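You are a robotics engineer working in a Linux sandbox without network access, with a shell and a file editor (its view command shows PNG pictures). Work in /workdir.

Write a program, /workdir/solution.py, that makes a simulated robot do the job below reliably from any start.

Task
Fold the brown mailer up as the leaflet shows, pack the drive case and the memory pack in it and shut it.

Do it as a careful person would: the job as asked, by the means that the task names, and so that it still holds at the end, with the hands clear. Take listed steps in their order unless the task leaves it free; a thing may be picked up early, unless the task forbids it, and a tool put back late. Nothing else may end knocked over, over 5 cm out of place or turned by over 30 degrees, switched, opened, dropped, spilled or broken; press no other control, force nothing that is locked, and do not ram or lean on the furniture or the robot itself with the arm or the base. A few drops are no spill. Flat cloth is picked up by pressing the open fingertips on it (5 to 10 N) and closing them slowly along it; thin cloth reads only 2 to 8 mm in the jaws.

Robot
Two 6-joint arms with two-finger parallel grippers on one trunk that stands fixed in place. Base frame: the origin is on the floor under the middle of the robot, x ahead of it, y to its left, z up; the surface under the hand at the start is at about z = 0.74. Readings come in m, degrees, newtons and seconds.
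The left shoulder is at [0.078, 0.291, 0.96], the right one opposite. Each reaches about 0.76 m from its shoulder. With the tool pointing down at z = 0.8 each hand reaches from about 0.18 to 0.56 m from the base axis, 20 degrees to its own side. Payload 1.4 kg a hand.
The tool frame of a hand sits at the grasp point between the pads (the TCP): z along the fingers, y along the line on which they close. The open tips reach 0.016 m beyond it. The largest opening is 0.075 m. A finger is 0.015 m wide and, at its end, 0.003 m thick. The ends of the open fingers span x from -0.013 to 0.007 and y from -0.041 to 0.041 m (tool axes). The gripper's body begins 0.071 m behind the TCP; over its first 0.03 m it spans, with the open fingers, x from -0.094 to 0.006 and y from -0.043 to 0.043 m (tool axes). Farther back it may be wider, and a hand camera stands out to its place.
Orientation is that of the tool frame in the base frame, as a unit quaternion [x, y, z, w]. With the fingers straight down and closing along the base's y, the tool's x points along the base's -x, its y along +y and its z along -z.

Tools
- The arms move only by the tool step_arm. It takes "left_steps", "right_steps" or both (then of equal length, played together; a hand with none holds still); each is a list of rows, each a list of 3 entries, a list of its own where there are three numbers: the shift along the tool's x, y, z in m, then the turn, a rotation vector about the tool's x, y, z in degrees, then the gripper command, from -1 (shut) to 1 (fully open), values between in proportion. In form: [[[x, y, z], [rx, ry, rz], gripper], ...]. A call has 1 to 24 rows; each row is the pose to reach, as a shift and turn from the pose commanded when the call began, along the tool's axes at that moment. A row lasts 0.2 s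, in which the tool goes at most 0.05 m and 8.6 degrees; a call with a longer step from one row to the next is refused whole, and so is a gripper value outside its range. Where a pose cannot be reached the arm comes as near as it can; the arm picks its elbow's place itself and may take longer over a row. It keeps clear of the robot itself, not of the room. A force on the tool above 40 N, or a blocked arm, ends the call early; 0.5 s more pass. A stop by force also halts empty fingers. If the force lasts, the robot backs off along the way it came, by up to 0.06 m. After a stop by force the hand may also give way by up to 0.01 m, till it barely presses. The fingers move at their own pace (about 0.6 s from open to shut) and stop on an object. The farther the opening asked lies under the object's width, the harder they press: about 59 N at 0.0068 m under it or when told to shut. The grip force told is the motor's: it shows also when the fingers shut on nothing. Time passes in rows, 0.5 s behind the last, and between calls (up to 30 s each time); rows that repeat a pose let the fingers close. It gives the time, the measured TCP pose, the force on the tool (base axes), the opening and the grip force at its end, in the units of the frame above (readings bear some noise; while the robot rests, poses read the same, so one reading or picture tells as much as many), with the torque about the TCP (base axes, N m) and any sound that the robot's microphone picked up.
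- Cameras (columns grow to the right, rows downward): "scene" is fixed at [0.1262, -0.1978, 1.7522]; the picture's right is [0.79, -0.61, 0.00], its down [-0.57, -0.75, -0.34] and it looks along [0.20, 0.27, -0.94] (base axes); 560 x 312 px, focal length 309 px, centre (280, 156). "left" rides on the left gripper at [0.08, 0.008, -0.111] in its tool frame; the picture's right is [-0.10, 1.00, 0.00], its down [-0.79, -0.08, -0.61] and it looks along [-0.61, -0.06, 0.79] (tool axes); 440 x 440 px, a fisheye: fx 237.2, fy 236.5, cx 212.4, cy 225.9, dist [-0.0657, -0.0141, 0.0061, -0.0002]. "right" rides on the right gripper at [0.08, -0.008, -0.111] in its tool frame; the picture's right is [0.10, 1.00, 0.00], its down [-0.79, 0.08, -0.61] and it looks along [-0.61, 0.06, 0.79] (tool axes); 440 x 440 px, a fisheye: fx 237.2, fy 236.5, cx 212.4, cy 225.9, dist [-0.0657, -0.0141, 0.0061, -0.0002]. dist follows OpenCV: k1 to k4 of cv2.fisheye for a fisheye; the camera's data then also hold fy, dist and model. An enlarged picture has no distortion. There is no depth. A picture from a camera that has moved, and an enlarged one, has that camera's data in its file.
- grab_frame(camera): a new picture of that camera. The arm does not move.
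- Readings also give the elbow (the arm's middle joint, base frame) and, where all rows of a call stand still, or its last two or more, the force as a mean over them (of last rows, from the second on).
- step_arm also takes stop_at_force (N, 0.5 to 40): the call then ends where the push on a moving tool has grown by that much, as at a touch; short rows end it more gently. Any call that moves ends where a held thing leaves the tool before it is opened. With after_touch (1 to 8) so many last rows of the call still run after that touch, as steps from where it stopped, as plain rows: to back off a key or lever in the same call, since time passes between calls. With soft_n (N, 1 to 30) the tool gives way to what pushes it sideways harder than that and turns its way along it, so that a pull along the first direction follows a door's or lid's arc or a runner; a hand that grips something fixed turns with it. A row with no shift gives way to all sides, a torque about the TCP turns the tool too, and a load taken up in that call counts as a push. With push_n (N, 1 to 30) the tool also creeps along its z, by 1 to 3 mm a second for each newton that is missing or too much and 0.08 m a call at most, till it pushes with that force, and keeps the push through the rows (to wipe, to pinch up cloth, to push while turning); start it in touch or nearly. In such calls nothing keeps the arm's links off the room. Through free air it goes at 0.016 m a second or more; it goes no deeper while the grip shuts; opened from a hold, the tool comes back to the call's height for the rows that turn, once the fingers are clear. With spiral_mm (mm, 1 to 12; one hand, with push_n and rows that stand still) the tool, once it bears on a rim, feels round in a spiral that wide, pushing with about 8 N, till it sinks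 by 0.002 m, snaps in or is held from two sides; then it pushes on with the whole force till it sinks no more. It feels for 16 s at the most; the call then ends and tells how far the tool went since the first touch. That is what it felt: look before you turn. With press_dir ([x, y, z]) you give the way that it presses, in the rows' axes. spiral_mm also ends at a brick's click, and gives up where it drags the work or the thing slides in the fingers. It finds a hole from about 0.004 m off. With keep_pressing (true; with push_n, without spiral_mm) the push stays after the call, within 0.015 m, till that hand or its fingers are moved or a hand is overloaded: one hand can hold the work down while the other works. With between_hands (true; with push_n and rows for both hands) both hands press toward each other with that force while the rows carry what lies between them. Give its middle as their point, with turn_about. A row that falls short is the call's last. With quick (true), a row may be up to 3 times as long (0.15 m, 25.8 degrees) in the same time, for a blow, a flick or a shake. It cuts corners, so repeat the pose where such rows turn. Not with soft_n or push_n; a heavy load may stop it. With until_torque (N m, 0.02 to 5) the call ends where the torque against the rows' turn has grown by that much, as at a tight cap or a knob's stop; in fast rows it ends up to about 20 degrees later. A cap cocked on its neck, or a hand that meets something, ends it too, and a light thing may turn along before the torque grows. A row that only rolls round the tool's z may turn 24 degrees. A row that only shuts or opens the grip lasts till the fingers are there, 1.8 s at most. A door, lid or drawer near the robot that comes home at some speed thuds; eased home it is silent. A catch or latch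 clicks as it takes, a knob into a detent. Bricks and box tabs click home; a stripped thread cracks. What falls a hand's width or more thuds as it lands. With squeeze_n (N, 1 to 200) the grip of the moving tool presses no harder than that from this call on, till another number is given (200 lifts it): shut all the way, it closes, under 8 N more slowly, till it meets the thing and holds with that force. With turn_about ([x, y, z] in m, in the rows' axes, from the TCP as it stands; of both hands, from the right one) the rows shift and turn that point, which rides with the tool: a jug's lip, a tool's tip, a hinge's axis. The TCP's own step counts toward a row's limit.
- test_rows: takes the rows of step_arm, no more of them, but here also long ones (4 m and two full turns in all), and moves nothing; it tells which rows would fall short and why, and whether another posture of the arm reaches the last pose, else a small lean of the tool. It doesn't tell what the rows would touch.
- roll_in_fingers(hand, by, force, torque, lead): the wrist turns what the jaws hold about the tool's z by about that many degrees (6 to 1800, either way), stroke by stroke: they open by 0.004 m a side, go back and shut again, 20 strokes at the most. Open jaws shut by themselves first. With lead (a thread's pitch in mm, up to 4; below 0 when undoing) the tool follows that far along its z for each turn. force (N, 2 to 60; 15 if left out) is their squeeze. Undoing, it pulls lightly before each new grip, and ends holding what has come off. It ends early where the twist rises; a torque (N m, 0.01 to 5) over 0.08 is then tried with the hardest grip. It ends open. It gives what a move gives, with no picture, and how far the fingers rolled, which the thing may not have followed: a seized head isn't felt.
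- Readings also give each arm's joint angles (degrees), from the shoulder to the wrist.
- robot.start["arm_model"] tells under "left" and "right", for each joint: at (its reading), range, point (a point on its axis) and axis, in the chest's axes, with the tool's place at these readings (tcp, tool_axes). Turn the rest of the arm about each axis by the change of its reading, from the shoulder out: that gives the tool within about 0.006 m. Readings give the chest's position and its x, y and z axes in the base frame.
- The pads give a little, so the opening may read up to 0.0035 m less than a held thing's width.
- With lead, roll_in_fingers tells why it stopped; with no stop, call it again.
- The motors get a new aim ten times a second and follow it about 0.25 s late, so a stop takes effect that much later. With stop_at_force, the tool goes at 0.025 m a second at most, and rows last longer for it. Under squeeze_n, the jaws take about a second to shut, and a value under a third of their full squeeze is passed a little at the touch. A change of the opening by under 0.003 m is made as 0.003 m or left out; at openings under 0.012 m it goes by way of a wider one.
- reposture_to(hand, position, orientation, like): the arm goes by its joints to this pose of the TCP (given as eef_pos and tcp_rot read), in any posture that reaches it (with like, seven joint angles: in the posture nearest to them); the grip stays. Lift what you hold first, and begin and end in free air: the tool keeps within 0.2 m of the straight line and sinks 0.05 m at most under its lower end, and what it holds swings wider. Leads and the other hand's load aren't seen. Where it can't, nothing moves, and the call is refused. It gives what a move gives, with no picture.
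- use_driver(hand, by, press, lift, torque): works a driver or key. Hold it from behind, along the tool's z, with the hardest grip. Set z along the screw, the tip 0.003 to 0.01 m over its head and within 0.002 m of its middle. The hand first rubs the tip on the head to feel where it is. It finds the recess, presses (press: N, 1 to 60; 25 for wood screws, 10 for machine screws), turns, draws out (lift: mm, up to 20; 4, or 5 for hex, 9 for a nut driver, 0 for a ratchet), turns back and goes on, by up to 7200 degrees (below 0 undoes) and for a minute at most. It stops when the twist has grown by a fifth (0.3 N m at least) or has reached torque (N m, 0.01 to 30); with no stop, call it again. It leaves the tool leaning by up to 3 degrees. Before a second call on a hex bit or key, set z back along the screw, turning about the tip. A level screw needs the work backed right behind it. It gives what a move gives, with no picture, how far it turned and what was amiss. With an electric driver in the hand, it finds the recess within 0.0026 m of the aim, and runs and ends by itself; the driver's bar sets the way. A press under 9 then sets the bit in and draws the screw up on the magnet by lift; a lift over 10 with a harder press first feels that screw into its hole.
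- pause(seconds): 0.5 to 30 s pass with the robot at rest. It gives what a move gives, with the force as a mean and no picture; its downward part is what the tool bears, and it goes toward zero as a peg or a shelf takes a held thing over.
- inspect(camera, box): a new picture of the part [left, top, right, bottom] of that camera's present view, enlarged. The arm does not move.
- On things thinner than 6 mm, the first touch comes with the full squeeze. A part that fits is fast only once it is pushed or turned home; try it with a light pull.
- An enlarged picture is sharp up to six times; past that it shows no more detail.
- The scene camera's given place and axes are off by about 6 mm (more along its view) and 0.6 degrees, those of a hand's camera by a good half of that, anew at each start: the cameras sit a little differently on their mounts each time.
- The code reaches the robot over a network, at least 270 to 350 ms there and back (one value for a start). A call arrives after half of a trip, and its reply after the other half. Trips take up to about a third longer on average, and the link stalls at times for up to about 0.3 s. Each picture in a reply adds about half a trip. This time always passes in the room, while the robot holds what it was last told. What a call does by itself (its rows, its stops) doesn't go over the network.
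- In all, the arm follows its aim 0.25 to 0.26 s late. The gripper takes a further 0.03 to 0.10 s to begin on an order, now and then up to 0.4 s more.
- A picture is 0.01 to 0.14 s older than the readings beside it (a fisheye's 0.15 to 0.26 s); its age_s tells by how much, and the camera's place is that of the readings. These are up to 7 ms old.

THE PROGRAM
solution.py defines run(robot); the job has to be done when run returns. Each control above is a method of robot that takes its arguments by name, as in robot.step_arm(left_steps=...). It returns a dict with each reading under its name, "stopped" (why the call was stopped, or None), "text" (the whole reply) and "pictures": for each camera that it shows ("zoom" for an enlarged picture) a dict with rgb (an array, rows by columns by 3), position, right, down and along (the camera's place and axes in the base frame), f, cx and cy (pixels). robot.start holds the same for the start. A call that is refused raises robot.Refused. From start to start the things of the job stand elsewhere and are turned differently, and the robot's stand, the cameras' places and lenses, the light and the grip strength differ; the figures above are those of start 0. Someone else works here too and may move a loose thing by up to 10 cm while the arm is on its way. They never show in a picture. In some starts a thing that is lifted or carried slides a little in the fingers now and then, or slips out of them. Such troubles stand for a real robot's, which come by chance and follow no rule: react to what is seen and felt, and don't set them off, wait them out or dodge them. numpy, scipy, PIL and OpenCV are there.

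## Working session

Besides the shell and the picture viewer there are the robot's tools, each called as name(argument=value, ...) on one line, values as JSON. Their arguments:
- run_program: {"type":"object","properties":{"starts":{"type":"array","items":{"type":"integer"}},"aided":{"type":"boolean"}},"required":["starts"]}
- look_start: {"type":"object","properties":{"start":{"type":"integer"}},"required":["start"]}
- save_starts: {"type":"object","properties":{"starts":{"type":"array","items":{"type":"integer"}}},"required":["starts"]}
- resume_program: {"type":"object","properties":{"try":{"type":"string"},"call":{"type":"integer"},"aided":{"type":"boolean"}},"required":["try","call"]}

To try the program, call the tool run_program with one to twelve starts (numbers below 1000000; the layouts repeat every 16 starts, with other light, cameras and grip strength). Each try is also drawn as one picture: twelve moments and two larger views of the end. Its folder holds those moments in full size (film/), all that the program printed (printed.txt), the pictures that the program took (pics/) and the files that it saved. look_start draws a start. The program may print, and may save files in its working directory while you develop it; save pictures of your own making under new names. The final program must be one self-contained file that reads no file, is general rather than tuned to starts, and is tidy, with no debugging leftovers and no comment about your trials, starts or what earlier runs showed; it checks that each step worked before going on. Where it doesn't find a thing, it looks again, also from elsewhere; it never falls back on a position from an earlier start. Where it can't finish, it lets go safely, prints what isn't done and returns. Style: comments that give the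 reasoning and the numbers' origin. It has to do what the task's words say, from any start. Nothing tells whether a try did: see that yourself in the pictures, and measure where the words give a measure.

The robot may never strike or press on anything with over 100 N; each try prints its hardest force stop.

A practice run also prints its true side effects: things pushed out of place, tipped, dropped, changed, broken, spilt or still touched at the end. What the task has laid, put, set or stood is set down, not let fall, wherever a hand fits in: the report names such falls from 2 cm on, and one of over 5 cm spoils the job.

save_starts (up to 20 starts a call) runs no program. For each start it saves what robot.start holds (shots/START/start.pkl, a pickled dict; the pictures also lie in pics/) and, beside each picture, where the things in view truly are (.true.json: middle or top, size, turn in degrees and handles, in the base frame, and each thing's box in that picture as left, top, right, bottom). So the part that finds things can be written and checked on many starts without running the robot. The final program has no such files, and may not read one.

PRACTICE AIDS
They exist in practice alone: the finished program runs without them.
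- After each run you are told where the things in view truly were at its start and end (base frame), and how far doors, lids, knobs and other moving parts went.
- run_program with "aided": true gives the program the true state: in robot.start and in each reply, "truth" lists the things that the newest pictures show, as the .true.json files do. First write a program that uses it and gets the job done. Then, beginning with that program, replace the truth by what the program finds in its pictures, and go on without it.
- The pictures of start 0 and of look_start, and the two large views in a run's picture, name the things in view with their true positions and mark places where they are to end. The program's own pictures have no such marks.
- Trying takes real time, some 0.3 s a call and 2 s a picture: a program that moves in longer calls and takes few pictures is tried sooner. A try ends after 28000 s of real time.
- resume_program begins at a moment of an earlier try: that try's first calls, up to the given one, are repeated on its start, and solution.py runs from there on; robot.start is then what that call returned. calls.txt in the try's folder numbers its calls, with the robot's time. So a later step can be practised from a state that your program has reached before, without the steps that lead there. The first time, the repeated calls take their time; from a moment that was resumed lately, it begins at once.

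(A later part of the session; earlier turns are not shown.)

```bash
cd /workdir && cat dev/src/72_walls.py
```

```text
# ------------------------------------------------------------------ front and back wall

class Walls(Work):
    """Leaflet, step 2.

    Flat card offers nothing to take hold of. So one pad first bends a side up by its edge; the
    hand tips the blank by that side, and a finger of the other hand goes under the lid.
    """
    RIDGE = 160.0                           # where a side's inner wall bends away from the outer one
    PAD = np.array([0, 38.1, TIP])          # the end of a pad of the open hand
    MIDDLE = pose((50, 0, 0))               # the middle of the flat blank
    FRONT_SPOT = (-76, 62)                  # where the flat front wall is held down

    def flat_place(self):
        """Where to lay the blank: its front wall on the table, its flap clear of the leaflet.

        Near the robot it is turned more, which keeps the left hand off the robot's stand.
        """
        def room(place):
            F, table = on_table(*place), self.table
            return min(table.at(table.inside, apply(F, (*self.FRONT_SPOT, 0)))[0] - 18,
                       table.at(table.leaflet, apply(F, RIM[0])).min() - 12, 8) - 0.05 * abs(place[0] - 380)

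        return max(((x, 0, np.interp(x, (325, 378), (-38, -15))) for x in range(325, 435, 5)), key=room)

    def creased_place(self):
        """With the lid off the table, there is room to come at the front wall from outside."""
        x = self.flat_place()[0]
        return max(x, 368), 0, np.interp(x, (330, 375), (-22, -12))

    def drag_frames(self, goal):
        """The blank's frames on its way to `goal`; it has come to its place before it has turned."""
        A, B = self.box.frame @ self.MIDDLE, on_table(*goal) @ self.MIDDLE
        mm, deg = apart(A, B)
        n = int(max(mm / 8, 1) * max(1, deg / 50) + deg / 3)
        return [pose(blend(A, B, min(1, f * max(1, deg / 50)))[:3, 3], blend(A, B, f)[:3, :3]) @ inv(self.MIDDLE)
                for f in np.linspace(0, 1, n + 1)]

    def drag(self, goal):
        """Slide the blank toward `goal` under a fingertip of each hand, by 50 degrees at most."""
        frames = [F for F in self.drag_frames(goal) if apart(F, self.box.frame)[1] < 51]
        across = frames[len(frames) // 2][1, :3]        # the base's y, halfway, in the blank's axes
        paths = {}
        for side, arm in self.arm.items():
            tips = [apply(F, 85 * side * across + THICK * Z) for F in frames]
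            poses = [hand(tip, -20 * side, 18, np.interp(tip[0], (300, 480), (-90, -45)) * side) for tip in tips]
            over, end = shifted(poses[0], 30 * Z), poses[-1]
            self.go(side, over, SHUT)
            path = [(T, 3 * unit(b - a + 1e-9) - 6 * Z) for T, a, b in zip(poses[1:], tips, tips[1:])]
            paths[arm] = (stroke(over, poses[0], 7) + [(poses[0], -6 * Z)] * 2 + path
                          + [path[-1], (end, -3 * Z), end] + stroke(end, shifted(end, 80 * Z), 20))
        self.rig.move(paths)
        self.box.place = place_of(frames[-1])

    def slide(self, goal, within):
        for _ in range(12):
            mm, deg = apart(self.box.frame, on_table(*goal))
            if mm < within and deg < within / 2.5:
                return
            self.drag(goal)
            self.look()
        raise Failed("the mailer could not be slid into place")

    def open_side(self, side, top, push):
        """Bend a flat side's inner wall up by the friction of one pad on its edge."""
        rig, arm = self.rig, self.arm[side]

        def at(deg, extra=0.0):
            v, z = polar(59.8 + extra, deg)
            return self.box.hand(side, (0, self.RIDGE + v, z), 0, 5, -90, self.PAD)

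        def load(deg, radial, lift):
            return self.way(side, rot(X, deg) @ (0, -radial, lift))

        self.come_down(side, at(0, 7), 2.5, OPEN)
        path = [(T, -2.5 * Z) for T in stroke(arm.goal, at(0), 3)]
        path += [(at(0), load(0, f, -2.5)) for f in steps(0, push, 1.5)]
        path += [(at(a), load(a, push, min(2, 0.5 + a / 15))) for a in steps(0, top, 5)]
        rig.move({arm: path})
        note(self, arm, 'top', self.PAD)  # dbg
        # Go back with the card as it springs, so that the pad does not slip off under load.
        back = top - 36
        path = [(at(a), load(a, push, 0)) for a in steps(top, back, 9)]
        path += [(at(back), load(back, f, 0)) for f in steps(push, 0, 2.5)]
        rig.move({arm: path + [at(back, e) for e in (8, 20, 35)]})

    def pinch_side(self, side, lean=56):
        """Take a side's bent-up inner wall by its faces; the lower finger skims the table."""
        v, z = polar(30, 90 - lean)
        T = self.box.hand(side, (0, self.RIDGE + v, z + 1), 0, lean, -90)
        T = T @ pose(TIP * Z, rot(-Y, 18)) @ pose(-TIP * Z)     # swung in the card's plane, for reach
        before = shifted(T, self.way(side, (-12, 42, -3)))
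        over = shifted(before, 30 * Z)
        self.rig.move({self.arm[side]: self.reach(side, over, grip_for(26)) + stroke(over, before, 8)
                       + stroke(before, T, 8) + [(T, NO_LOAD, SHUT)] * 5})
        self.pinched(side, "the side wall")

    def lid_finger(self, deg, r, hinge=54):
        """The right hand's shut fingers behind the lid, which stands at `deg` to the table."""
        u, z = polar(r, deg)
        du, dz = polar(7, deg - 90)
        toward, lean = np.interp(deg, (0, 100), (-75, -98)), np.interp(deg, (60, 110), (78, 60))
        return self.box.hand(-1, (hinge + u + du, 47, z + dz), toward + 90, lean, toward)

    def get_under_lid(self):
        """Tip the blank by its left side, and let it down again on the right hand's fingers."""
        rig, left, right = self.rig, self.rig.left, self.rig.right
        flat = left.goal
        high = self.tipped(np.array([-48, -220, 0]), 9.5, 15) @ flat
        rested = self.tipped(np.array([-115, 0, 0]), 0, 10) @ flat
        under = self.lid_finger(11, 289, -54)
        beside = shifted(under, self.way(-1, (0, 50, 0)))
        self.go(-1, shifted(beside, self.way(-1, (0, 30, 50))), SHUT)
        rig.move({left: stroke(flat, high, 12)})
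        rig.move({right: stroke(right.goal, beside, 20) + stroke(beside, under, 12)})
        rig.move({left: stroke(high, rested, 8)})
        self.let_go(1, 45)
        self.rise(1, 50)

    def crease_front(self, top=80):
        """Hold the front wall down and raise all the rest, which breaks the front crease."""
        rig, left, right = self.rig, self.rig.left, self.rig.right
        self.hold_floor(1, self.FRONT_SPOT, -88, 28, -55, 20)
        rig.move({right: [self.lid_finger(a, 289, -54) for a in steps(10, top, 4)]})
        self.dwell(4)
        note(self, right, top)  # dbg
        rig.move({right: [self.lid_finger(a, 289, -54) for a in steps(top, 12, 6)]})
        # The wall springs up under the finger, which goes with it and then off its edge.
        T = left.goal
        path = [(T, -f * Z) for f in (15, 11, 7, 4)]
        for a in steps(0, 45, 7):
            u, z = polar(22, a)
            path.append((shifted(T, self.way(1, (22 - u, 0, z))), -3 * (1 - a / 45) * Z))
        rig.move({left: path + stroke(path[-1][0], shifted(path[-1][0], self.way(1, (10, 0, 50))), 15)})

    def crease_back(self, top=65):
        """Hold the floor down and raise the lid, which breaks the back crease."""
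        rig, right = self.rig, self.rig.right
        self.hold_floor(1, (-10, 0), -90, 25, -80, 16)
        rig.move({right: [self.lid_finger(a, 181) for a in steps(19, top, 4)]})
        self.dwell(3)
        note(self, right, top)  # dbg
        rig.move({right: [self.lid_finger(a, 181) for a in steps(top, top - 42, 6)]})
        rig.move({right: stroke(right.goal, shifted(right.goal, self.way(-1, (15, 75, 0))), 15)})

    def force_on(self, arm, T, way, first, most, travel):
        """Press harder along `way` till the fingertips have got `travel` mm on; then ease off."""
        start, force = arm.tip(), first
        while force < most and (arm.tip() - start) @ way < travel:
            force += 1
            self.rig.move({arm: [(T, force * way)] * 2})
        note(self, arm, f'force {force} {(arm.tip() - start) @ way:.1f}')  # dbg
        self.rig.move({arm: [(T, (force - 1) * way)]})
        return force - 1

    def front_finger(self, deg, r=47):
        """The left hand's shut fingers against the outside of the front wall."""
        u, z = polar(r, deg)
        du, dz = polar(3, deg - 90)
        return self.box.hand(1, (-54 - u - du, 55, z + dz), -90, 35, np.interp(deg, (50, 110), (-50, -85)))

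    def overfold_front(self, extra):
        """Fold the front wall till its ears meet the sides, at 138 degrees, and `extra` degrees on."""
        rig, left = self.rig, self.rig.left
        now, top = self.box.fold["front"], 138

        def push(a, f):
            return self.front_finger(a), self.way(1, rot(Y, a) @ (0, 0, f))

        start = max(now - 24, 14)
        before = shifted(self.front_finger(start), self.way(1, (-22, 5, 0)))
        rig.move({left: self.reach(1, before, SHUT) + stroke(before, self.front_finger(start), 8)})
        rig.move({left: [push(a, min(4.5, (a - now + 12) / 10)) for a in steps(start, top, 7)]
                  + [push(top, f) for f in (5.5, 6.5, 6.5)]})
        note(self, left, top)  # dbg
        force = self.force_on(left, *push(top, 1), 6.5, 18, extra * 47 * DEG)
        self.dwell(8)
        note(self, left, 'dwelt')  # dbg
        rig.move({left: [push(top, f) for f in steps(force, 3, 3)] + [push(a, 0) for a in steps(top, 62, 10)]})
        self.rise(1, 30)

    def back_finger(self, deg):
        return self.lid_finger(deg, np.interp(deg, (90, 135), (181, 70)))

    def overfold_back(self, extra):
        """The same for the back wall; the finger slides down the lid, whose own crease must not give."""
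        rig, right = self.rig, self.rig.right
        now, top = min(self.box.fold["back"], 85), 138

        def push(a, f):
            return self.back_finger(a), self.way(1, rot(-Y, a * 1.1) @ (0, 0, f))

        first = self.back_finger(now - 9)
        beside = shifted(first, self.way(-1, (0, 70, 0)))
        rig.move({right: self.reach(-1, beside, SHUT) + stroke(beside, first, 15)})
        rig.move({right: [push(a, np.interp(a, (now, 90, 135), (0, 1.3, 3.3)))
                          for a in (*steps(now - 9, 90, 5), *steps(90, top, 3))] + [push(top, 4.5)] * 2})
        note(self, right, top)  # dbg
        force = self.force_on(right, *push(top, 1), 4.5, 14, extra * 70 * DEG)
        self.dwell(8)
        note(self, right, 'dwelt')  # dbg
        rig.move({right: [push(top, f) for f in steps(force, 1, 3)] + [push(a, 0) for a in steps(top, 72, 5)]})
        rig.move({right: stroke(right.goal, shifted(right.goal, self.way(-1, (10, 110, 0))), 20)})

    def crease(self):
        """Break both creases, so that the front wall and the lid stand off the table."""
        box = self.box
        if self.again:
            box.fold["floor"] = 0
            self.review("front", "back", ("inner", 1))
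        self.slide(self.flat_place(), 8)
        self.stand_by(1)
        self.hold_floor(-1, (8, 15), -55, 20, -110, 20)
        self.look()
        if box.fold["inner", 1] < 7:
            # Bent farther than this, its crease would be too soft to take the ridge along later.
            self.open_side(1, 56 + 4 * self.again, 7 + self.again)
            box.fold["top", 1] = 4
            self.look({("inner", 1): 14})
            require(box.fold["inner", 1] > 6, "the side did not come up")
        self.pinch_side(1)
        self.rise(-1, 60)
        self.get_under_lid()
        box.pivot = -115 if box.fold["front"] < 15 else -54
        self.look({"floor": 10, ("inner", 1): 17})
        require(box.fold["floor"] > 5 or box.fold["back"] > 15, "the finger did not get under the lid")
        self.crease_front()
        box.pivot = -54
        self.look({"floor": 12, "front": 40})
        require(box.fold["front"] > 18, "the front crease did not give")
        self.crease_back()
        box.fold.update(floor=0, back=30)
        self.stand_by(-1)
        self.rise(1, 70)
        self.look({"front": 32, "back": 28})
        require(box.fold["back"] > 15, "the back crease did not give")

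    def overbend(self, wall):
        """9 degrees past the ears' touch leave a wall at 87; one that fell short gets more."""
        return 9 + 3 * self.again * (self.box.fold[wall] > 70)

    def stand_front(self):
        box = self.box
        if self.again:
            self.review("front")
        self.slide(self.creased_place(), 14)
        self.go(1, box.hand(1, (-90, 140, 100), -80, 30, -70))
        self.hold_floor(-1, (20, 15), -30, 30, -95, 24)
        self.review("front")
        self.overfold_front(self.overbend("front"))
        self.look({"front": 86, ("front ear", 1): -10, ("front ear", -1): -10})
        self.rise(-1, 30)
        require(box.fold["front"] > 80, "the front wall does not stand")

    def stand_back(self):
        box = self.box
        if self.again:
            self.review("back")
        self.go(-1, box.hand(-1, (60, 190, 130), 0, 50, -90))
        self.hold_floor(1, (0, 145), 0, 32, -73, 24)
        self.review("back")
        self.overfold_back(self.overbend("back"))
        self.rise(1, 70)
        self.look({"front": 86, "back": 86, ("back ear", 1): -10, ("back ear", -1): -10})
        require(box.fold["back"] > 82, "the back wall does not stand")      # else its ears jam the ridge
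```

```bash
cd /workdir && cat dev/src/20_arm.py
```

```text
# ------------------------------------------------------------------ the arms

DEG = np.pi / 180
JOINTS = [0, 1, 3, 4, 5, 6]      # the third of the seven listed joints does not exist


class Arm:
    """One arm: the kinematics that its readings follow, and where it truly is.

    The readings come from the motors. The true hand differs from them by what `error` holds:
    the place of the arm's foot (6), the joints' zeros (6), the camera's seat on the hand (6),
    the joints' sag per N m of weight (6) and their play (6). It is fitted anew at each start.
    """
    FOOT, ZERO, SEAT, SAG, PLAY = (slice(6 * i, 6 * i + 6) for i in range(5))
    # Usual values and spreads of the errors; the seat's are those given for the hand cameras.
    USUAL = np.r_[0, 0, 0, 0, -.7 * DEG, np.zeros(13), np.array([0, .06, .05, .4, .4, 0]) * DEG,
                  np.array([.16, .05, .01, .11, .09, .08]) * DEG]
    SPREAD = np.r_[[12] * 3, np.array([.2, .5, .2, .8, .8, .8, 2.5, 2.5, 2.5]) * DEG,
                   [3.5] * 3, [.3 * DEG] * 3, np.array([.001, .02, .03, .1, .15, .001]) * DEG,
                   [.025 * DEG] * 6]
    # A moving joint trails its command by its friction over its stiffness.
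    FRICTION = np.array([.24, .76, .56, .40, .44, .44]) * DEG
    STIFFNESS = np.array([80, 80, 80, 10, 10, 10])                   # N m / rad

    def __init__(self, name, start):
        self.name, self.side = name, 1 if name == "left" else -1
        model, chest = start["arm_model"][name], np.array(start["chest position"])
        self.home = np.radians(model["at"])[JOINTS]
        self.low, self.high = np.radians(model["range"])[JOINTS].T
        self.low[2] = 28 * DEG              # the elbow is straight at 14 degrees
        self.points = (np.array(model["point"])[JOINTS] + chest) * 1000
        self.axes = unit(np.array(model["axis"])[JOINTS])
        self.tool = pose((model["tcp"] + chest) * 1000,
                         Rotation.from_matrix(np.array(model["tool_axes"]).T).as_matrix())
        self.mount = inv(self.tool) @ stated_pose(start["pictures"][name])
        self.error = self.USUAL.copy()
        self.q = self.home.copy()           # motor angles as last read
        self.aim = self.home.copy()         # motor angles wanted at the end of the last move
        self.sent = self.home.copy()        # motor angles commanded to get there
        self.way = np.zeros(6)              # the way each joint last went
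        self.goal = self.tool.copy()        # true pose wanted at the end of the last move
        self.load = np.zeros(3)             # force (N) with which the hand is meant to press
        self.adrift = False                 # after a stop, `sent` is known only roughly
        self.grip, self.opening = 1.0, start[name + "_opening"] * 1000

    def chain(self, q):
        """Tool pose, joint points and joint axes of the ideal arm."""
        R, t, points, axes = np.eye(3), np.zeros(3), np.empty((6, 3)), np.empty((6, 3))
        for i in range(6):
            points[i], axes[i] = R @ self.points[i] + t, R @ self.axes[i]
            R = R @ spin(self.axes[i] * (q[i] - self.home[i]))
            t = points[i] - R @ self.points[i]
        return pose(t, R) @ self.tool, points, axes

    def jacobian(self, q):
        T, points, axes = self.chain(q)
        return T, np.vstack([cross(axes, T[:3, 3] - points).T, axes.T])

    def weight_torques(self, q):
        """N m on each joint from point masses (kg) for upper arm, forearm, wrist and hand."""
        T, points, axes = self.chain(q)
        masses = (((points[1] + points[2]) / 2, 1.2, 2), ((points[2] + points[3]) / 2, 0.9, 3),
                  (points[4], 0.45, 4), (apply(T, (-40, 0, -110)), 0.9, 6))
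        torque = np.zeros(6)
        for at, kg, n in masses:
            torque[:n] -= 9.81e-3 * kg * cross(axes[:n], at - points[:n])[:, 2]
        return torque

    def bend(self, q, way, error, torque=None):
        """How far the links are from the motors' angles."""
        torque = self.weight_torques(q) if torque is None else torque
        # Play is taken up behind the motion in the big joints, by the hand's weight in the wrist.
        slack = np.r_[-way[:3], np.tanh(torque[3:] / 0.05)]
        return error[self.ZERO] + error[self.SAG] * torque + error[self.PLAY] * slack

    @staticmethod
    def foot(error):
        middle = pose((400, 0, TABLE))      # turned about the work, so shifts and turns decouple
        return middle @ twist(error[Arm.FOOT]) @ inv(middle)

    def true_pose(self, q=None, way=None, error=None, torque=None):
        q, way = self.q if q is None else q, self.way if way is None else way
        error = self.error if error is None else error
        return self.foot(error) @ self.chain(q + self.bend(q, way, error, torque))[0]

    def camera_seat(self, error=None):
        return self.mount @ twist((self.error if error is None else error)[self.SEAT])

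    def ideal_angles(self, T, q):
        """Angles near q, up to 0.3 rad past the stops, that put the ideal arm at T, and the miss (about mm)."""
        weight = np.array([1, 1, 1, 200, 200, 200])
        for _ in range(40):
            now, J = self.jacobian(q)
            miss, J = gap(now, T) * weight, J * weight[:, None]
            step = np.linalg.solve(J.T @ J + 20 * np.eye(6), J.T @ miss)
            new = np.clip(q + step * min(1, 0.35 / (np.abs(step).max() + 1e-12)), self.low - 0.3, self.high + 0.3)
            done, q = np.abs(new - q).max() < 2e-5, new
            if done:
                break
        return q, np.linalg.norm(miss)

    def angles_for(self, T, q):
        """Motor angles near q that truly put the hand at T, and the miss."""
        ideal = inv(self.foot(self.error)) @ T
        links, miss = self.ideal_angles(ideal, q)
        if miss > 1:        # from a stretched posture the search may not get away
            links, miss = min((links, miss), self.ideal_angles(ideal, self.home), key=lambda found: found[1])
        exact = links - self.bend(links, self.way, self.error)
        if miss < 1 and np.all((exact > self.low + DEG) & (exact < self.high - DEG)):
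            return exact, miss
        return min((self.within_stops(T, np.clip(first, self.low + DEG, self.high - DEG)) for first in (exact, q)),
                   key=lambda found: found[1])

    def within_stops(self, T, q):
        """With a joint at its stop, the fingertips keep their place and the hand's attitude gives.

        A miss of 5 then stands for 8 degrees.
        """
        low, high, tip = self.low + DEG, self.high - DEG, pose(TIP * Z)
        weight = np.array([1, 1, 1, 35, 35, 35])
        for _ in range(25):
            now, J = self.true_pose(q) @ tip, self.jacobian(q)[1]
            J[:3] += cross(J[3:].T, TIP * now[:3, 2]).T
            miss, J = gap(now, T @ tip) * weight, J * weight[:, None]
            J *= np.where(J.T @ miss > 0, q < high, q > low)
            step = np.linalg.solve(J.T @ J + 200 * np.eye(6), J.T @ miss)
            q = np.clip(q + step * min(1, 0.35 / (np.abs(step).max() + 1e-12)), low, high)
            if np.abs(step).max() < 2e-4:
                break
        return q, np.linalg.norm(miss)

    def read(self, reply):
        """Motor angles from the rounded joint and pose readings together."""
        q = np.radians(reply[self.name + "_joint angles"])[JOINTS]
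        T = pose(np.array(reply[self.name + "_eef_pos"]) * 1000,
                 Rotation.from_quat(reply[self.name + "_tcp_rot"]).as_matrix())
        now, J = self.jacobian(q)
        weight = 1 / np.array([.15, .15, .15, 6e-4, 6e-4, 6e-4])
        J = J * weight[:, None]
        self.q = q + np.linalg.solve(J.T @ J + np.eye(6) / (.03 * DEG) ** 2,
                                     J.T @ (gap(now, T) * weight))
        self.opening = reply[self.name + "_opening"] * 1000
        self.force = np.array(reply[self.name + "_ft_force"])
        self.torque = np.array(reply[self.name + "_ft_torque"])

    def command_for(self, T, load):
        """Motor command that brings the hand to T next, pressing with `load` (N) at the tips.

        Each joint is led by its friction in the way it has to go, so that it does not trail.
        """
        q, miss = self.angles_for(T, self.aim)
        turn = q - self.aim
        way = np.where(np.abs(turn) > 0.04 * DEG, np.sign(turn), self.way)
        q = q + self.error[self.PLAY] * np.r_[(way - self.way)[:3], 0, 0, 0]
        self.aim, self.way, self.goal, self.load = q, way, T, np.asarray(load, float)
        return q + 0.85 * self.FRICTION * way + self.give(q, self.load), miss

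    def loaded_pose(self):
        """The true pose, with the sag from what the hand now presses on."""
        pushed = self.jacobian(self.q)[1].T @ np.r_[self.force / 1000, self.torque]
        return self.true_pose(torque=self.weight_torques(self.q) + pushed)

    def tip(self):
        return apply(self.true_pose(), (0, 0, TIP))

    def tip_error(self):
        return self.tip() - apply(self.goal, (0, 0, TIP))

    def give(self, q, load):
        """Turn of the soft joints under a force (N) at the fingertips, and a torque (N m) if given."""
        T, points, axes = self.chain(q)
        levers = np.c_[cross(axes, apply(T, (0, 0, TIP)) - points) / 1000, axes]
        return levers[:, :len(load)] @ load / self.STIFFNESS
```

```bash
cd /workdir && cat dev/lg.py; cat dev/devutil.py; cat runs/093_start111/out.txt | tail -60
```

```text
# lg.py rundir pattern [L|R] [max]: compact view of logged calls
import sys,re
d,pat=sys.argv[1:3]; side={'L':'left','R':'right'}[(sys.argv[3:4] or 'L')[0]]; n=int((sys.argv[4:5] or [40])[0])
for blk in open(f'/workdir/runs/{d}/log.txt').read().split('\n#'):
    h=blk.split('\n')[0]
    if re.search(pat,h) and 'eef_pos' in blk and n>0:
        n-=1; g=lambda k:(re.search(side+'_'+k+r': (.*)',blk) or [0,''])[1].replace(',','')
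        names=re.findall(r"'(\w+)'",h)
        extra=[l[:150] for l in blk.split('\n') if re.search('stopped|reach|heard|blocked',l) and l is not h and not l.startswith(h[:8])]
        print(h.split()[0],'>'.join(names[2:4]),re.findall(r"(l|r)\w+_steps', (\d+)",h),g('eef_pos'),g('ft_force'),g('joint angles'),g('opening'),*extra)
# ---- development helpers
import pickle, base64, sys, zlib
np.set_printoptions(precision=1,suppress=True,linewidth=200)
def tname(k):
    if isinstance(k,tuple): return 'brown mailer '+('left ' if k[1]>0 else 'right ')+{'outer':'outer wall','top':'wall top','inner':'inner wall','wing':'lid wing'}.get(k[0],k[0])
    return 'brown mailer '+{'front':'front wall','back':'back wall','flap':'tuck flap'}.get(k,k)
def short(k): return (k[0].replace('front ear','fe').replace('back ear','be')+('L' if k[1]>0 else 'R')) if isinstance(k,tuple) else k
def truth_of(r): return {t['name']:t for t in r.get('truth',[])}
class D: G=None; T={}; fresh={}; seen={}; n=0; t=0; calls=0
def saw(r):
    T=truth_of(r); D.T.update(T); D.fresh.update(T); D.t=r.get('t',D.t)
def changes(T):
    new=[k for k in PANELS if tname(k) in T and abs(T[tname(k)]['now']-D.seen.get(k,0))>1.9]
    D.seen.update({k:T[tname(k)]['now'] for k in new})
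    return ' '.join(f"{short(k)}={D.seen[k]:.0f}" for k in new)
def true_frame(T):
    m=T.get('brown mailer')
    if not m: return None
    A=[(0,0)];B=[m['centre'][:2]]
    for k,p in (('front',(-54,0)),('back',(54,0)),(('outer',1),(0,93)),(('outer',-1),(0,-93))):
        if tname(k) in T: A.append(p);B.append(T[tname(k)]['pivot'][:2])
    A=np.array(A,float);B=np.array(B)*1000; a=A-A.mean(0);b=B-B.mean(0); y0=(m['yaw']+90)*DEG
    yaw=np.degrees(np.arctan2((a[:,0]*b[:,1]-a[:,1]*b[:,0]).sum()+8000*np.sin(y0),(a*b).sum()+8000*np.cos(y0)))
    return on_table(*(B.mean(0)-rot(Z,yaw)[:2,:2]@A.mean(0)),yaw)
def true_state(T):
    F=true_frame(T)
    if F is None or D.G is None: return None,{}
    return place_of(D.G@F),{'floor':T['brown mailer']['tilt'],**{k:T[tname(k)]['now'] for k in PANELS if tname(k) in T}}
def packed(views): return [dict(lens={**v.lens,'rgb':cv2.imencode('.png',v.rgb)[1]},camera=v.camera,open=np.packbits(v.open)) for v in views]
def unpacked(vs):
    out=[]
    for d in vs:
        v=View({**d['lens'],'rgb':cv2.imdecode(d['lens']['rgb'],1)},d['camera']); v.open=np.unpackbits(d['open'])[:v.open.size].reshape(v.open.shape)>0; out.append(v)
    return out
def print(*a,**k):
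    import builtins
    with open('out.txt','a') as f: builtins.print(*a,**k,file=f)
    if a and str(a[0]).startswith(('Trouble','Not','The mailer','Calibrating')): builtins.print(*a,**k)
def surveyed(place,views):
    F=true_frame(D.T)
    if F is not None: D.G=on_table(*place)@inv(F); print('G',place-place_of(F))
    pickle.dump(dict(views=packed(views),place=place,truth=D.T,G=D.G),open('survey.pkl','wb')); D.fresh={}
def keep(w,name):
    print(f'--- {name} t={D.t:.0f} call {D.calls}')
    t=w.table
    d=dict(arms=[a.__dict__ for a in w.rig.arms],fix=w.rig.scene_fix,lens={**w.rig.scene.lens,'rgb':None},box=w.box.__dict__,items=[i.__dict__ for i in w.items],G=D.G,
           top=np.packbits(t.top),leaf=np.packbits(t.leaflet==0),points=np.float32(t.points),holder=w.holder and w.holder.side,in_hand=w.in_hand)
    open(name+'.pkl','wb').write(zlib.compress(pickle.dumps(d)))
def restore(robot,blob,cls=None):
    d=pickle.loads(zlib.decompress(base64.b64decode(blob)))
    def new(c,x): o=c.__new__(c); o.__dict__.update(x); return o
    rig=new(Rig,dict(robot=robot,arms=[new(Arm,{'adrift':False,**x}) for x in d['arms']],clicks=0,carrying=None,scene_fix=d['fix'],scene=View({**d['lens'],'rgb':np.zeros((312,560,3),np.uint8)})))
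    rig.left,rig.right=rig.arms; D.G=d['G']
    if robot: rig.take(robot.start)
    p=Plan(); un=lambda b:np.unpackbits(b)[:p.shape[0]*p.shape[1]].reshape(p.shape)>0
    table=new(Table,dict(plan=p,top=un(d['top']),inside=p.distance(~un(d['top'])),leaflet=p.distance(un(d['leaf'])),points=d['points']))
    w=Job(rig); w.box,w.table,w.items=new(Mailer,d['box']),table,[new(Item,{'packed':None,**x}) for x in d['items']]
    w.holder,w.in_hand=d['holder'] and w.arm[d['holder']],d['in_hand']
    return w
def trouble():
    import traceback
    print('  TROUBLE at',[f.name for f in traceback.extract_tb(sys.exc_info()[2])][1:-1],'call',D.calls)
def resume(robot,name,count=99):
    w=restore(robot,STATE); S=w.agenda(); i=[s[1].__name__+''.join('LR'[a<0] for a in s[2:]) for s in S].index(name); w.do(S[i:i+count]); return w
def note(w,arm,label,pt=(0,0,TIP)):
    print('  ',label,apply(inv(w.box.frame),apply(arm.loaded_pose(),pt)),np.round(w.box.frame[:3,:3].T@arm.force),changes(truth_of(w.rig.reply)))
def true_item(name):
    t=D.T.get(name)
    if t and D.G is not None: return place_of(D.G@on_table(t['centre'][0]*1000,t['centre'][1]*1000,t['yaw']))
def item_error(w,item,place):
    p=true_item(item.name)
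    if p is not None: return np.r_[(place-p)[:2],wrap(place[2]-p[2],180)]
def dump_item(w,item,view,label):
    D.m=getattr(D,'m',0)+1
    pickle.dump(dict(views=packed([view]),name=item.name,label=label,box=w.box.__dict__,place=true_item(item.name),truth=D.T.get(item.name)),open(f'item{D.m:02d}.pkl','wb'))
def in_box(w):
    for it in w.items:
        p=true_item(it.name)
        if p is not None: print('  in box',it.name,place_of(inv(D.G@true_frame(D.T))@on_table(*p)),D.T[it.name]['centre'][2],D.T[it.name]['tilt'])
USE_TRUTH=False
fit_really=globals().get('fit_mailer')
def fit_mailer(box,views,folds,*a,**k):
    D.n+=1; place,fold=true_state(D.fresh); was=box.place.copy(); f=sys._getframe(2)
    label=f"{type(f.f_locals.get('self')).__name__}.{f.f_code.co_name}+{f.f_lineno-f.f_code.co_firstlineno}"
    pickle.dump(dict(views=packed(views),box=box.__dict__,folds=folds,place=place,fold=fold,label=label,truth=D.fresh,G=D.G),open(f'look{D.n:02d}.pkl','wb'))
    try: out=fit_really(box,views,folds,*a,**k)
    except Failed:
        print('NOT RECOGNISED',box.quality[0]); out=dict.fromkeys(folds,0)
        if not USE_TRUTH: raise
    seen=' '.join(f"{short(k)}:{box.fold[k]:.0f}"+(f"({box.fold[k]-fold[k]:+.0f})" if k in fold else '') for k in folds)
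    print(f'L{D.n}',label,box.place,'' if place is None else f'err {box.place-place}',seen,'q',getattr(box,'quality',[0])[0],'|',changes(D.fresh))
    if USE_TRUTH and place is not None:
        box.place=place; box.fold.update({k:v for k,v in fold.items() if k!='floor' or k in folds})
    D.fresh={}
    return out
class Counted:
    def __init__(s,r): s.r=r; s.start=r.start; s.Refused=r.Refused
    def __getattr__(s,n):
        def call(**k):
            D.calls+=1; r=getattr(s.r,n)(**k); D.t=r.get('t',D.t)
            f=sys._getframe(1); names=[]
            while f and len(names)<6: names.append(f.f_code.co_name); f=f.f_back
            open('log.txt','a').write(f"#{D.calls} {n} {names} {[(a,len(b) if isinstance(b,list) else b) for a,b in k.items()]}\n{r['text'][:1500] if n=='step_arm' else ''}\n"); return r
        return call
run_really=run
def run(robot):
    try: run_really(Counted(robot))
    except Failed as e:
        import traceback,builtins
        for p in (print,builtins.print): p('FAILED',e,[f.name for f in traceback.extract_tb(e.__traceback__)][2:-1])
L40 Job.press_home+10 [422.6   0.7   0.7] err [-0.5 -1.9  0.1] lid:2 outerL:88(-2) outerR:89(-0) q 0.91 | topR=92 innerR=88
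--- pack_memory t=793 call 405
over memory pack [ 291.8 -360.6  -47.5] 0.77 [ 0.7 -0.9 -0.3]
stopped: right hand out of reach, approached as far as the arm can: row 1 (row 1: the arm would meet the robot's body; short by 0.004 m and 0.0 degrees)
Trouble in packing the memory pack: right hand out of reach, approached as far as the arm can: row 1 (row 1: the arm would meet the robot's body; short by 0.004 m and 0.0 degrees).
  TROUBLE at ['pack_memory', 'put', 'pick', 'move'] call 408
stopped: right hand out of reach, approached as far as the arm can: row 1 (row 1: the arm would meet the robot's body; short by 0.006 m and 1.0 degrees)
adrift left [-0.2 -0.7 -0.5  0.3 -0.1 -0.3] [ 0.3  0.8 -0.6  0.4  0.4  0.3]
adrift right [-0.4  0.2  0.6 -0.5  0.5  0.2] [ 0.4  1.  -0.6  0.4  0.5  0.4]
L41 Job.lies_inside+4 [422.9   3.    0.6] err [-0.2  0.5  0.1]  q 0.84 | back=89
  in box memory pack [-135.4 -361.   132.3] 0.748 0
  in box drive case [-108.3  301.7  169.3] 0.748 0
inside [-40.3 -65.   89.2] 0.06 [ 92.2 297.3 -43. ]
search memory pack [317.5 296.4 -10.5] 0.44
search memory pack [302.8 308.9 -10.5] 0.6
shift memory pack [302.8 308.9 -10.5] [272. 232. -70.]
over memory pack [255.6 338.9 -11.2] 0.52 [-35.5 698.6  35.9]
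search memory pack [267.4 336.7  -9.3] 0.39
search memory pack [271.8 336.9 -10.9] 0.48
search memory pack [ 291.  -359.6  -47.5] 0.85
over memory pack [ 291.6 -359.8  -47.5] 0.77 [ 0.5 -0.  -0.3]
   memory pack 43.0 [-133.7 -363.1    3.2] [-2. -1.  3.] 
      way right 26 -inf [ -70 -150  220]
Trouble in packing the memory pack: the right hand has no free way.
  TROUBLE at ['pack_memory', 'put', 'shift', 'lay_on_table', 'way_with', 'free_way'] call 446
stopped: right hand out of reach, approached as far as the arm can: row 4 (row 4: the arm would meet the robot's body; short by 0.006 m and 1.0 degrees)
heard: crack
stopped: right hand out of reach, approached as far as the arm can: row 1 (row 1: the arm would meet the robot's body; short by 0.006 m and 1.0 degrees)
stopped: right hand out of reach, approached as far as the arm can: row 1 (row 1: the arm would meet the robot's body; short by 0.012 m and 0.0 degrees)
adrift left [-0.3 -0.7 -1.   0.7 -0.3 -0.5] [ 0.1  0.9 -0.6  0.4  0.4  0.1]
adrift right [-0.   1.6 -0.2  0.2  0.3  0.2] [ 0.3  0.8 -0.4  0.3  0.5  0.3]
L42 Job.lies_inside+4 [422.4   1.5   0.6] err [-0.6 -1.1  0. ]  q 0.88 | 
  in box memory pack [-139.4 -357.9  132.3] 0.748 0
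  in box drive case [-154.   333.3  168.3] 0.748 0
inside [-56.4 -11.5  85.8] 0.01 [ 79.1 346.1 -46.4]
search memory pack [267.6 336.6  -9.1] 0.39
search memory pack [272.1 336.6 -11.1] 0.48
search memory pack [ 289.  -355.6  -48. ] 0.77
over memory pack [ 286.1 -358.3  -46.9] 0.69 [-1.  -1.6  0.2]
stopped: right hand out of reach, approached as far as the arm can: row 1 (row 1: the arm would meet the robot's body; short by 0.005 m and 1.0 degrees)
Trouble in packing the memory pack: right hand out of reach, approached as far as the arm can: row 1 (row 1: the arm would meet the robot's body; short by 0.005 m and 1.0 degrees).
  TROUBLE at ['pack_memory', 'put', 'pick', 'move'] call 474
stopped: right hand out of reach, approached as far as the arm can: row 1 (row 1: the arm would meet the robot's body; short by 0.005 m and 1.0 degrees)
adrift left [-0.3 -1.  -0.2  0.2 -0.2 -0.5] [ 0.2  1.  -0.7  0.5  0.3  0.3]
adrift right [ 0.2  0.2  0.6 -0.1  0.1 -0.1] [ 0.3  1.  -0.6  0.4  0.4  0.3]
L43 Job.lies_inside+4 [423.    2.9   0.6] err [-0.   0.4  0.1]  q 0.86 | 
  in box memory pack [-139.4 -357.9  132.3] 0.748 0
  in box drive case [-154.   333.3  168.3] 0.748 0
inside [-41.  -65.2  88.4] 0.07 [ 95.7 293.9 -43.9]
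search memory pack [267.2 336.9  -9. ] 0.39
search memory pack [272.2 337.1 -11.1] 0.47
search memory pack [ 286.2 -358.4  -48. ] 0.77
over memory pack [ 286.1 -359.7  -47.3] 0.7 [-0.9 -3.  -0.1]
stopped: right hand out of reach, approached as far as the arm can: row 1 (row 1: the arm would meet the robot's body; short by 0.006 m and 1.0 degrees)
Trouble in packing the memory pack: right hand out of reach, approached as far as the arm can: row 1 (row 1: the arm would meet the robot's body; short by 0.006 m and 1.0 degrees).
  TROUBLE at ['pack_memory', 'put', 'pick', 'move'] call 499
stopped: right hand out of reach, approached as far as the arm can: row 1 (row 1: the arm would meet the robot's body; short by 0.005 m and 1.0 degrees)
adrift left [-0.5 -0.7 -0.8  0.6 -0.4 -0.5] [ 0.4  1.1 -0.7  0.3  0.5  0.3]
adrift right [-0.   0.5  0.4 -0.3  0.1  0.3] [ 0.4  0.9 -0.5  0.2  0.3  0.5]
Not done: packing the memory pack, packing the drive case, folding the flap, folding the left wing, folding the right wing, shutting the lid.
```

```bash
cd /workdir && cat dev/src/77_pack.py
```

```text
# ------------------------------------------------------------------ the things to pack

class Packing(Work):
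    """Finds the two items, moves them out of the way of the folding, and lays them in the mailer."""

    def search(self, item):
        """Find the item anywhere on the table; if the scene camera does not show it, the hands look round."""
        rig, table = self.rig, self.table
        allowed = (table.inside > 10) & (table.leaflet > 10) & ~table.plan.cover(BLANK[:1], self.box.frame)
        for side, y in ((0, 0), (1, 300), (-1, 300), (1, 60), (-1, 60)):
            if side:
                self.go(side, hand((340, side * y, 920), -15 * side), OPEN)
            view = rig.look(self.arm[side]) if side else rig.overview()
            place, score = item.find(view, table.plan, allowed)
            print('search', item.name, place, round(score, 2))  # dbg
            if score > 0.55:
                item.place = place
                return
            if side:
                self.stand_by(side)
        raise Failed(f"the {item.name} was not found")

    def grasp(self, item, place, leans):
        """The best way to take the item when it lies at `place`: (side, hand in the item's frame)."""
        things, options = self.things(item), []
        trees = cKDTree(things), cKDTree(things[things[:, 2] > TABLE + 8])      # flat card may be touched
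        side = 1 if place[1] > 0 else -1
        arm = self.arm[side]
        for lean in leans:
            for turn in (0, 180):
                grasp = pose(R=rot(Z, turn)) @ hand(Z, 0, lean)
                T = on_table(*place) @ grasp
                room, to_tall = (tree.query(hand_points(T, item.size[1] + 16))[0].min() for tree in trees)
                lifts = [shifted(T, z * Z) for z in (0, 30, 60)]
                if to_tall > 6 and all(gap_to_stand(P) > 4 and arm.angles_for(P, arm.home)[1] < 0.3 for P in lifts):
                    options.append((min(room, 20) - abs(wrap(place[2] + turn + 15 * side)) / 10, side, grasp))
            if options:
                return max(options, key=lambda option: option[0])[1:]

    def pick(self, item, leans):
        """Take the item across its middle, after a last look from right above it."""
        rig = self.rig
        for _ in range(6):
            found = self.grasp(item, item.place, leans)
            require(found, f"no hand gets at the {item.name}")
            side, grasp = found
            arm, was = self.arm[side], item.place
            self.go(side, shifted(on_table(*was) @ grasp, 55 * Z), OPEN)
            view = rig.look(arm)
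            place, score = item.find(view, Plan(was[:2], (170, 170), 2.0))
            dump_item(self, item, view, 'over')  # dbg
            print('over', item.name, place, round(score, 2), item_error(self, item, place))  # dbg
            if score < 0.55:
                self.stand_by(side)
                self.search(item)
                continue
            item.place = np.r_[place[:2], was[2] + wrap(place[2] - was[2], 180)]
            if np.abs(item.place - was).max() < 10:
                break
        T = on_table(*item.place) @ grasp
        near = shifted(T, 25 * Z)
        rig.move({arm: stroke(arm.goal, near, 12) + stroke(near, T, 7)})
        rig.settle(arm)
        for _ in range(4):      # a light grip shuts slowly
            before = arm.opening
            rig.move({arm: [(T, NO_LOAD, SHUT)] * 5}, squeeze_n=item.squeeze)
            if before - arm.opening < 0.5:
                break
        note(self, arm, f'{item.name} {arm.opening}')  # dbg
        rig.carrying, item.in_hand = (side, item, T), apply(inv(T), item.points())
        self.holds(side, item)
        rig.move({arm: stroke(T, shifted(T, 18 * Z), 9)})
        return side, grasp

    def holds(self, side, item):
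        require(abs(self.arm[side].opening - item.size[1]) < 4, f"the {item.name} is not in the fingers")

    def way_with(self, side, item, T):
        """The way to T through free air with the item in hand."""
        self.holds(side, item)
        return free_way(self.rig, self.arm[side], T, self.things(item), item.in_hand, 12)

    def lay_on_table(self, side, item, T):
        self.rig.move({self.arm[side]: self.way_with(side, item, shifted(T, 15 * Z))})
        self.set_down(side, item, T)
        self.stand_by(side)

    def back_off(self):
        """An item that is still in the fingers goes back to where it was taken from."""
        if self.rig.carrying:
            with suppress(Failed):
                self.lay_on_table(*self.rig.carrying)
        super().back_off()

    def set_down(self, side, item, T, clear=42):
        """Lower the item till it bears on what is under it, let go and rise clear of it."""
        rig, arm = self.rig, self.arm[side]
        self.holds(side, item)
        rig.move({arm: stroke(arm.goal, T, 5) + [(T, -1.5 * Z)] * 2})
        note(self, arm, 'down')  # dbg
        rig.carrying, loose = None, grip_for(item.size[1] + 7)
        rig.move({arm: [(T, NO_LOAD, loose)] * 4 + stroke(T, shifted(T, clear * Z), 8)})

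    def shift(self, item, taken):
        """Put the item on the nearest free spot of the table outside the cells `taken`."""
        table, plan = self.table, self.table.plan
        for other in self.items:
            if other is not item and other.packed is None:
                taken = taken | plan.cover([other.outline], on_table(*other.place))
        room = np.minimum(np.minimum(plan.distance(taken), table.leaflet - 30) - item.size[0] / 2, table.inside - 35)
        cost = np.linalg.norm(plan.xy - item.place[:2], axis=2) + 25 * np.maximum(15 - room, 0)
        cost[plan.xy[..., 1] * item.place[1] < 0] = np.inf
        spots = plan.xy[::3, ::3].reshape(-1, 2)[cost[::3, ::3].argsort(None)[:40]]
        places = (np.r_[xy, -turn * np.sign(xy[1])] for xy in spots for turn in (10, 70))
        place = next((p for p in places if all(self.grasp(item, p, [lean]) for lean in (5, item.lean))), None)
        require(place is not None, f"there is no room to put the {item.name} aside")
        print('shift', item.name, item.place, place)  # dbg
        side, grasp = self.pick(item, (item.lean, 15, 30, 0))
        if grasp[0, 0] > 0:     # taken the other way round
            place[2] += 180
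        self.lay_on_table(side, item, on_table(*place) @ grasp)
        item.place = place

    def clear_away(self, frames):
        """Move the items off where the blank, on its way through `frames`, and low hands will come."""
        plan = self.table.plan
        taken = plan.cover([rectangle(180, 330, -260, -100), rectangle(-60, 45, 200, 290)], frames[-1])
        taken |= plan.cover([rectangle(-90, 80, -225, 225), rectangle(-40, 55, -290, 290)], on_table(*BENCH))
        for F in frames:
            taken |= plan.cover(BLANK, F)
        for item in self.items:
            self.search(item)
        for item in self.items:
            if (self.table.at(plan.distance(taken), item.points()).min() < 12
                    or not self.grasp(item, item.place, [item.lean])):
                self.shift(item, taken)

    def in_box(self, item, side, *spot, turn=0.0):
        """The hand that has the item at a spot of the mailer; it leans away from the lid."""
        R = rot(-Y, item.roll) @ rot(Z, turn - item.turn * side)
        return self.box.frame @ pose(spot, R) @ hand(Z, 0, item.lean)

    def lies_inside(self, item, side, level=THICK):
        """Look into the mailer from above, and note where in it the item lies, if it does."""
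        box = self.box
        self.go(side, box.hand(side, (-30, -35, 100), -90, 15, -90), OPEN)
        self.look()
        plan, view = Plan(box.place[:2], (130, 160), 2.0), self.rig.look(self.arm[side])
        # Only turns count at which it fits between front and back wall; so the pack cannot pass for the case.
        turns = [box.place[2] + a for a in range(0, 180, 3) if np.abs(polar(1, a)) @ item.size[:2] < 103]
        place, score = item.find(view, plan, plan.cover([rectangle(-45, 45, -70, 70)], box.frame), level, turns)
        dump_item(self, item, view, 'inside'); in_box(self)  # dbg
        print('inside', place_of(inv(box.frame) @ on_table(*place)), round(score, 2), item_error(self, item, place))  # dbg
        if score > 0.42:        # walls and fingers hide a part of it
            item.place, item.packed = None, place_of(inv(box.frame) @ on_table(*place))
        self.stand_by(side)
        return item.packed is not None

    def fell_inside(self, item, level=THICK):
        """After a failure the item may be in the mailer all the same; if not, it is sought on the table."""
        if self.again and not self.lies_inside(item, 1 if self.again % 2 else -1, level):
            self.search(item)
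        return item.packed is not None

    def put(self, item, u, v, z):
        """Carry the item to the mailer's side, over the wall and down to (u, v, z) in it."""
        rig = self.rig
        if not self.grasp(item, item.place, [item.lean]):       # it was moved, or has slipped, close to something
            self.shift(item, self.table.plan.cover([rectangle(-90, 80, -190, 190)], self.box.frame))
        side, _ = self.pick(item, [item.lean])
        arm = self.arm[side]

        def through(path, *legs):
            for *spot, speed in legs:
                path += stroke(path[-1], self.in_box(item, side, *spot), speed)
            rig.move({arm: path})

        through(self.way_with(side, item, self.in_box(item, side, -20, 200 * side, 18)),
                (-20, 195 * side, 95, 24), (u - 10, 0.6 * v, 95, 24))
        self.holds(side, item)
        self.look()
        for legs in (((u - 5, 0.6 * v, 95, 12), (u, 0.6 * v, 74, 10)), ((u, 0.6 * v, 40, 10),), ((u, v, z, 6),)):
            through([arm.goal], *legs)
            rig.settle(arm)
        note(self, arm, 'over')  # dbg
        return side

    def pack_memory(self):
        """The memory pack goes crosswise to the end of the mailer that is nearer to it."""
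        rig, box, item = self.rig, self.box, self.items[0]
        if self.fell_inside(item):
            return
        end = 1 if item.place[1] > 0 else -1
        side = self.put(item, 3, 28 * end, 28)
        self.set_down(side, item, self.in_box(item, side, 3, 28 * end, THICK))

        # The open fingers have no room nearer to the wall, so they shut and push the pack on to 53 mm.
        # They are turned by the 6 degrees that their taper would otherwise turn the pack.
        def finger(v, z):
            return box.hand(end, (3, v, z), 6, 35, 6)

        arm, high = self.arm[side], finger(-7, 45)
        rig.move({arm: stroke(arm.goal, high, 12) + [(high, NO_LOAD, SHUT)] * 8})
        require(arm.opening < 5, "the fingers did not shut")
        rig.move({arm: stroke(high, finger(-7, 10), 8) + stroke(finger(-7, 10), finger(27, 10), 5)})
        rig.settle(arm)
        rig.move({arm: [finger(15, 10)] + stroke(finger(15, 10), shifted(finger(15, 90), self.way(1, -20 * X)), 20)})
        require(self.lies_inside(item, side), "the memory pack is not seen in the mailer")

    def pack_drive(self):
        """The drive case goes down lengthwise along the other end wall, clear of the pack.

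        On the floor it is slid up to the pack, which leaves a wing 6 mm of room at either end.
        If the pack has not got to its end, the case is laid on top of it.
        """
        rig, (pack, item) = self.rig, self.items
        end = -1 if pack.packed[1] > 0 else 1
        beside = abs(pack.packed[1]) - np.abs(polar(0.5, pack.packed[2])) @ pack.size[1::-1] > 18
        floor = THICK if beside else THICK + pack.size[2]
        if self.fell_inside(item, floor):
            return
        v, level = 22 * end if beside else np.clip(pack.packed[1], -26, 26), floor + item.size[1] / 2 * item.roll * DEG
        side = self.put(item, 11, 30 * end if beside else v, 28 if beside else 36)
        arm = self.arm[side]
        if beside:
            rig.move({arm: [self.in_box(item, side, 11, 33 * end, z) for z in (28, *steps(28, level + 2, 5))]})
            note(self, arm, 'low')  # dbg
            require(arm.tip()[2] < TABLE + level + 9, "the drive case does not go down beside the pack")
        self.set_down(side, item, self.in_box(item, side, 11, v, level), 24)
        rig.move({arm: stroke(arm.goal, arm.goal @ pose(-70 * Z), 20)})
        require(self.lies_inside(item, side, floor), "the drive case is not seen in the mailer")
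```

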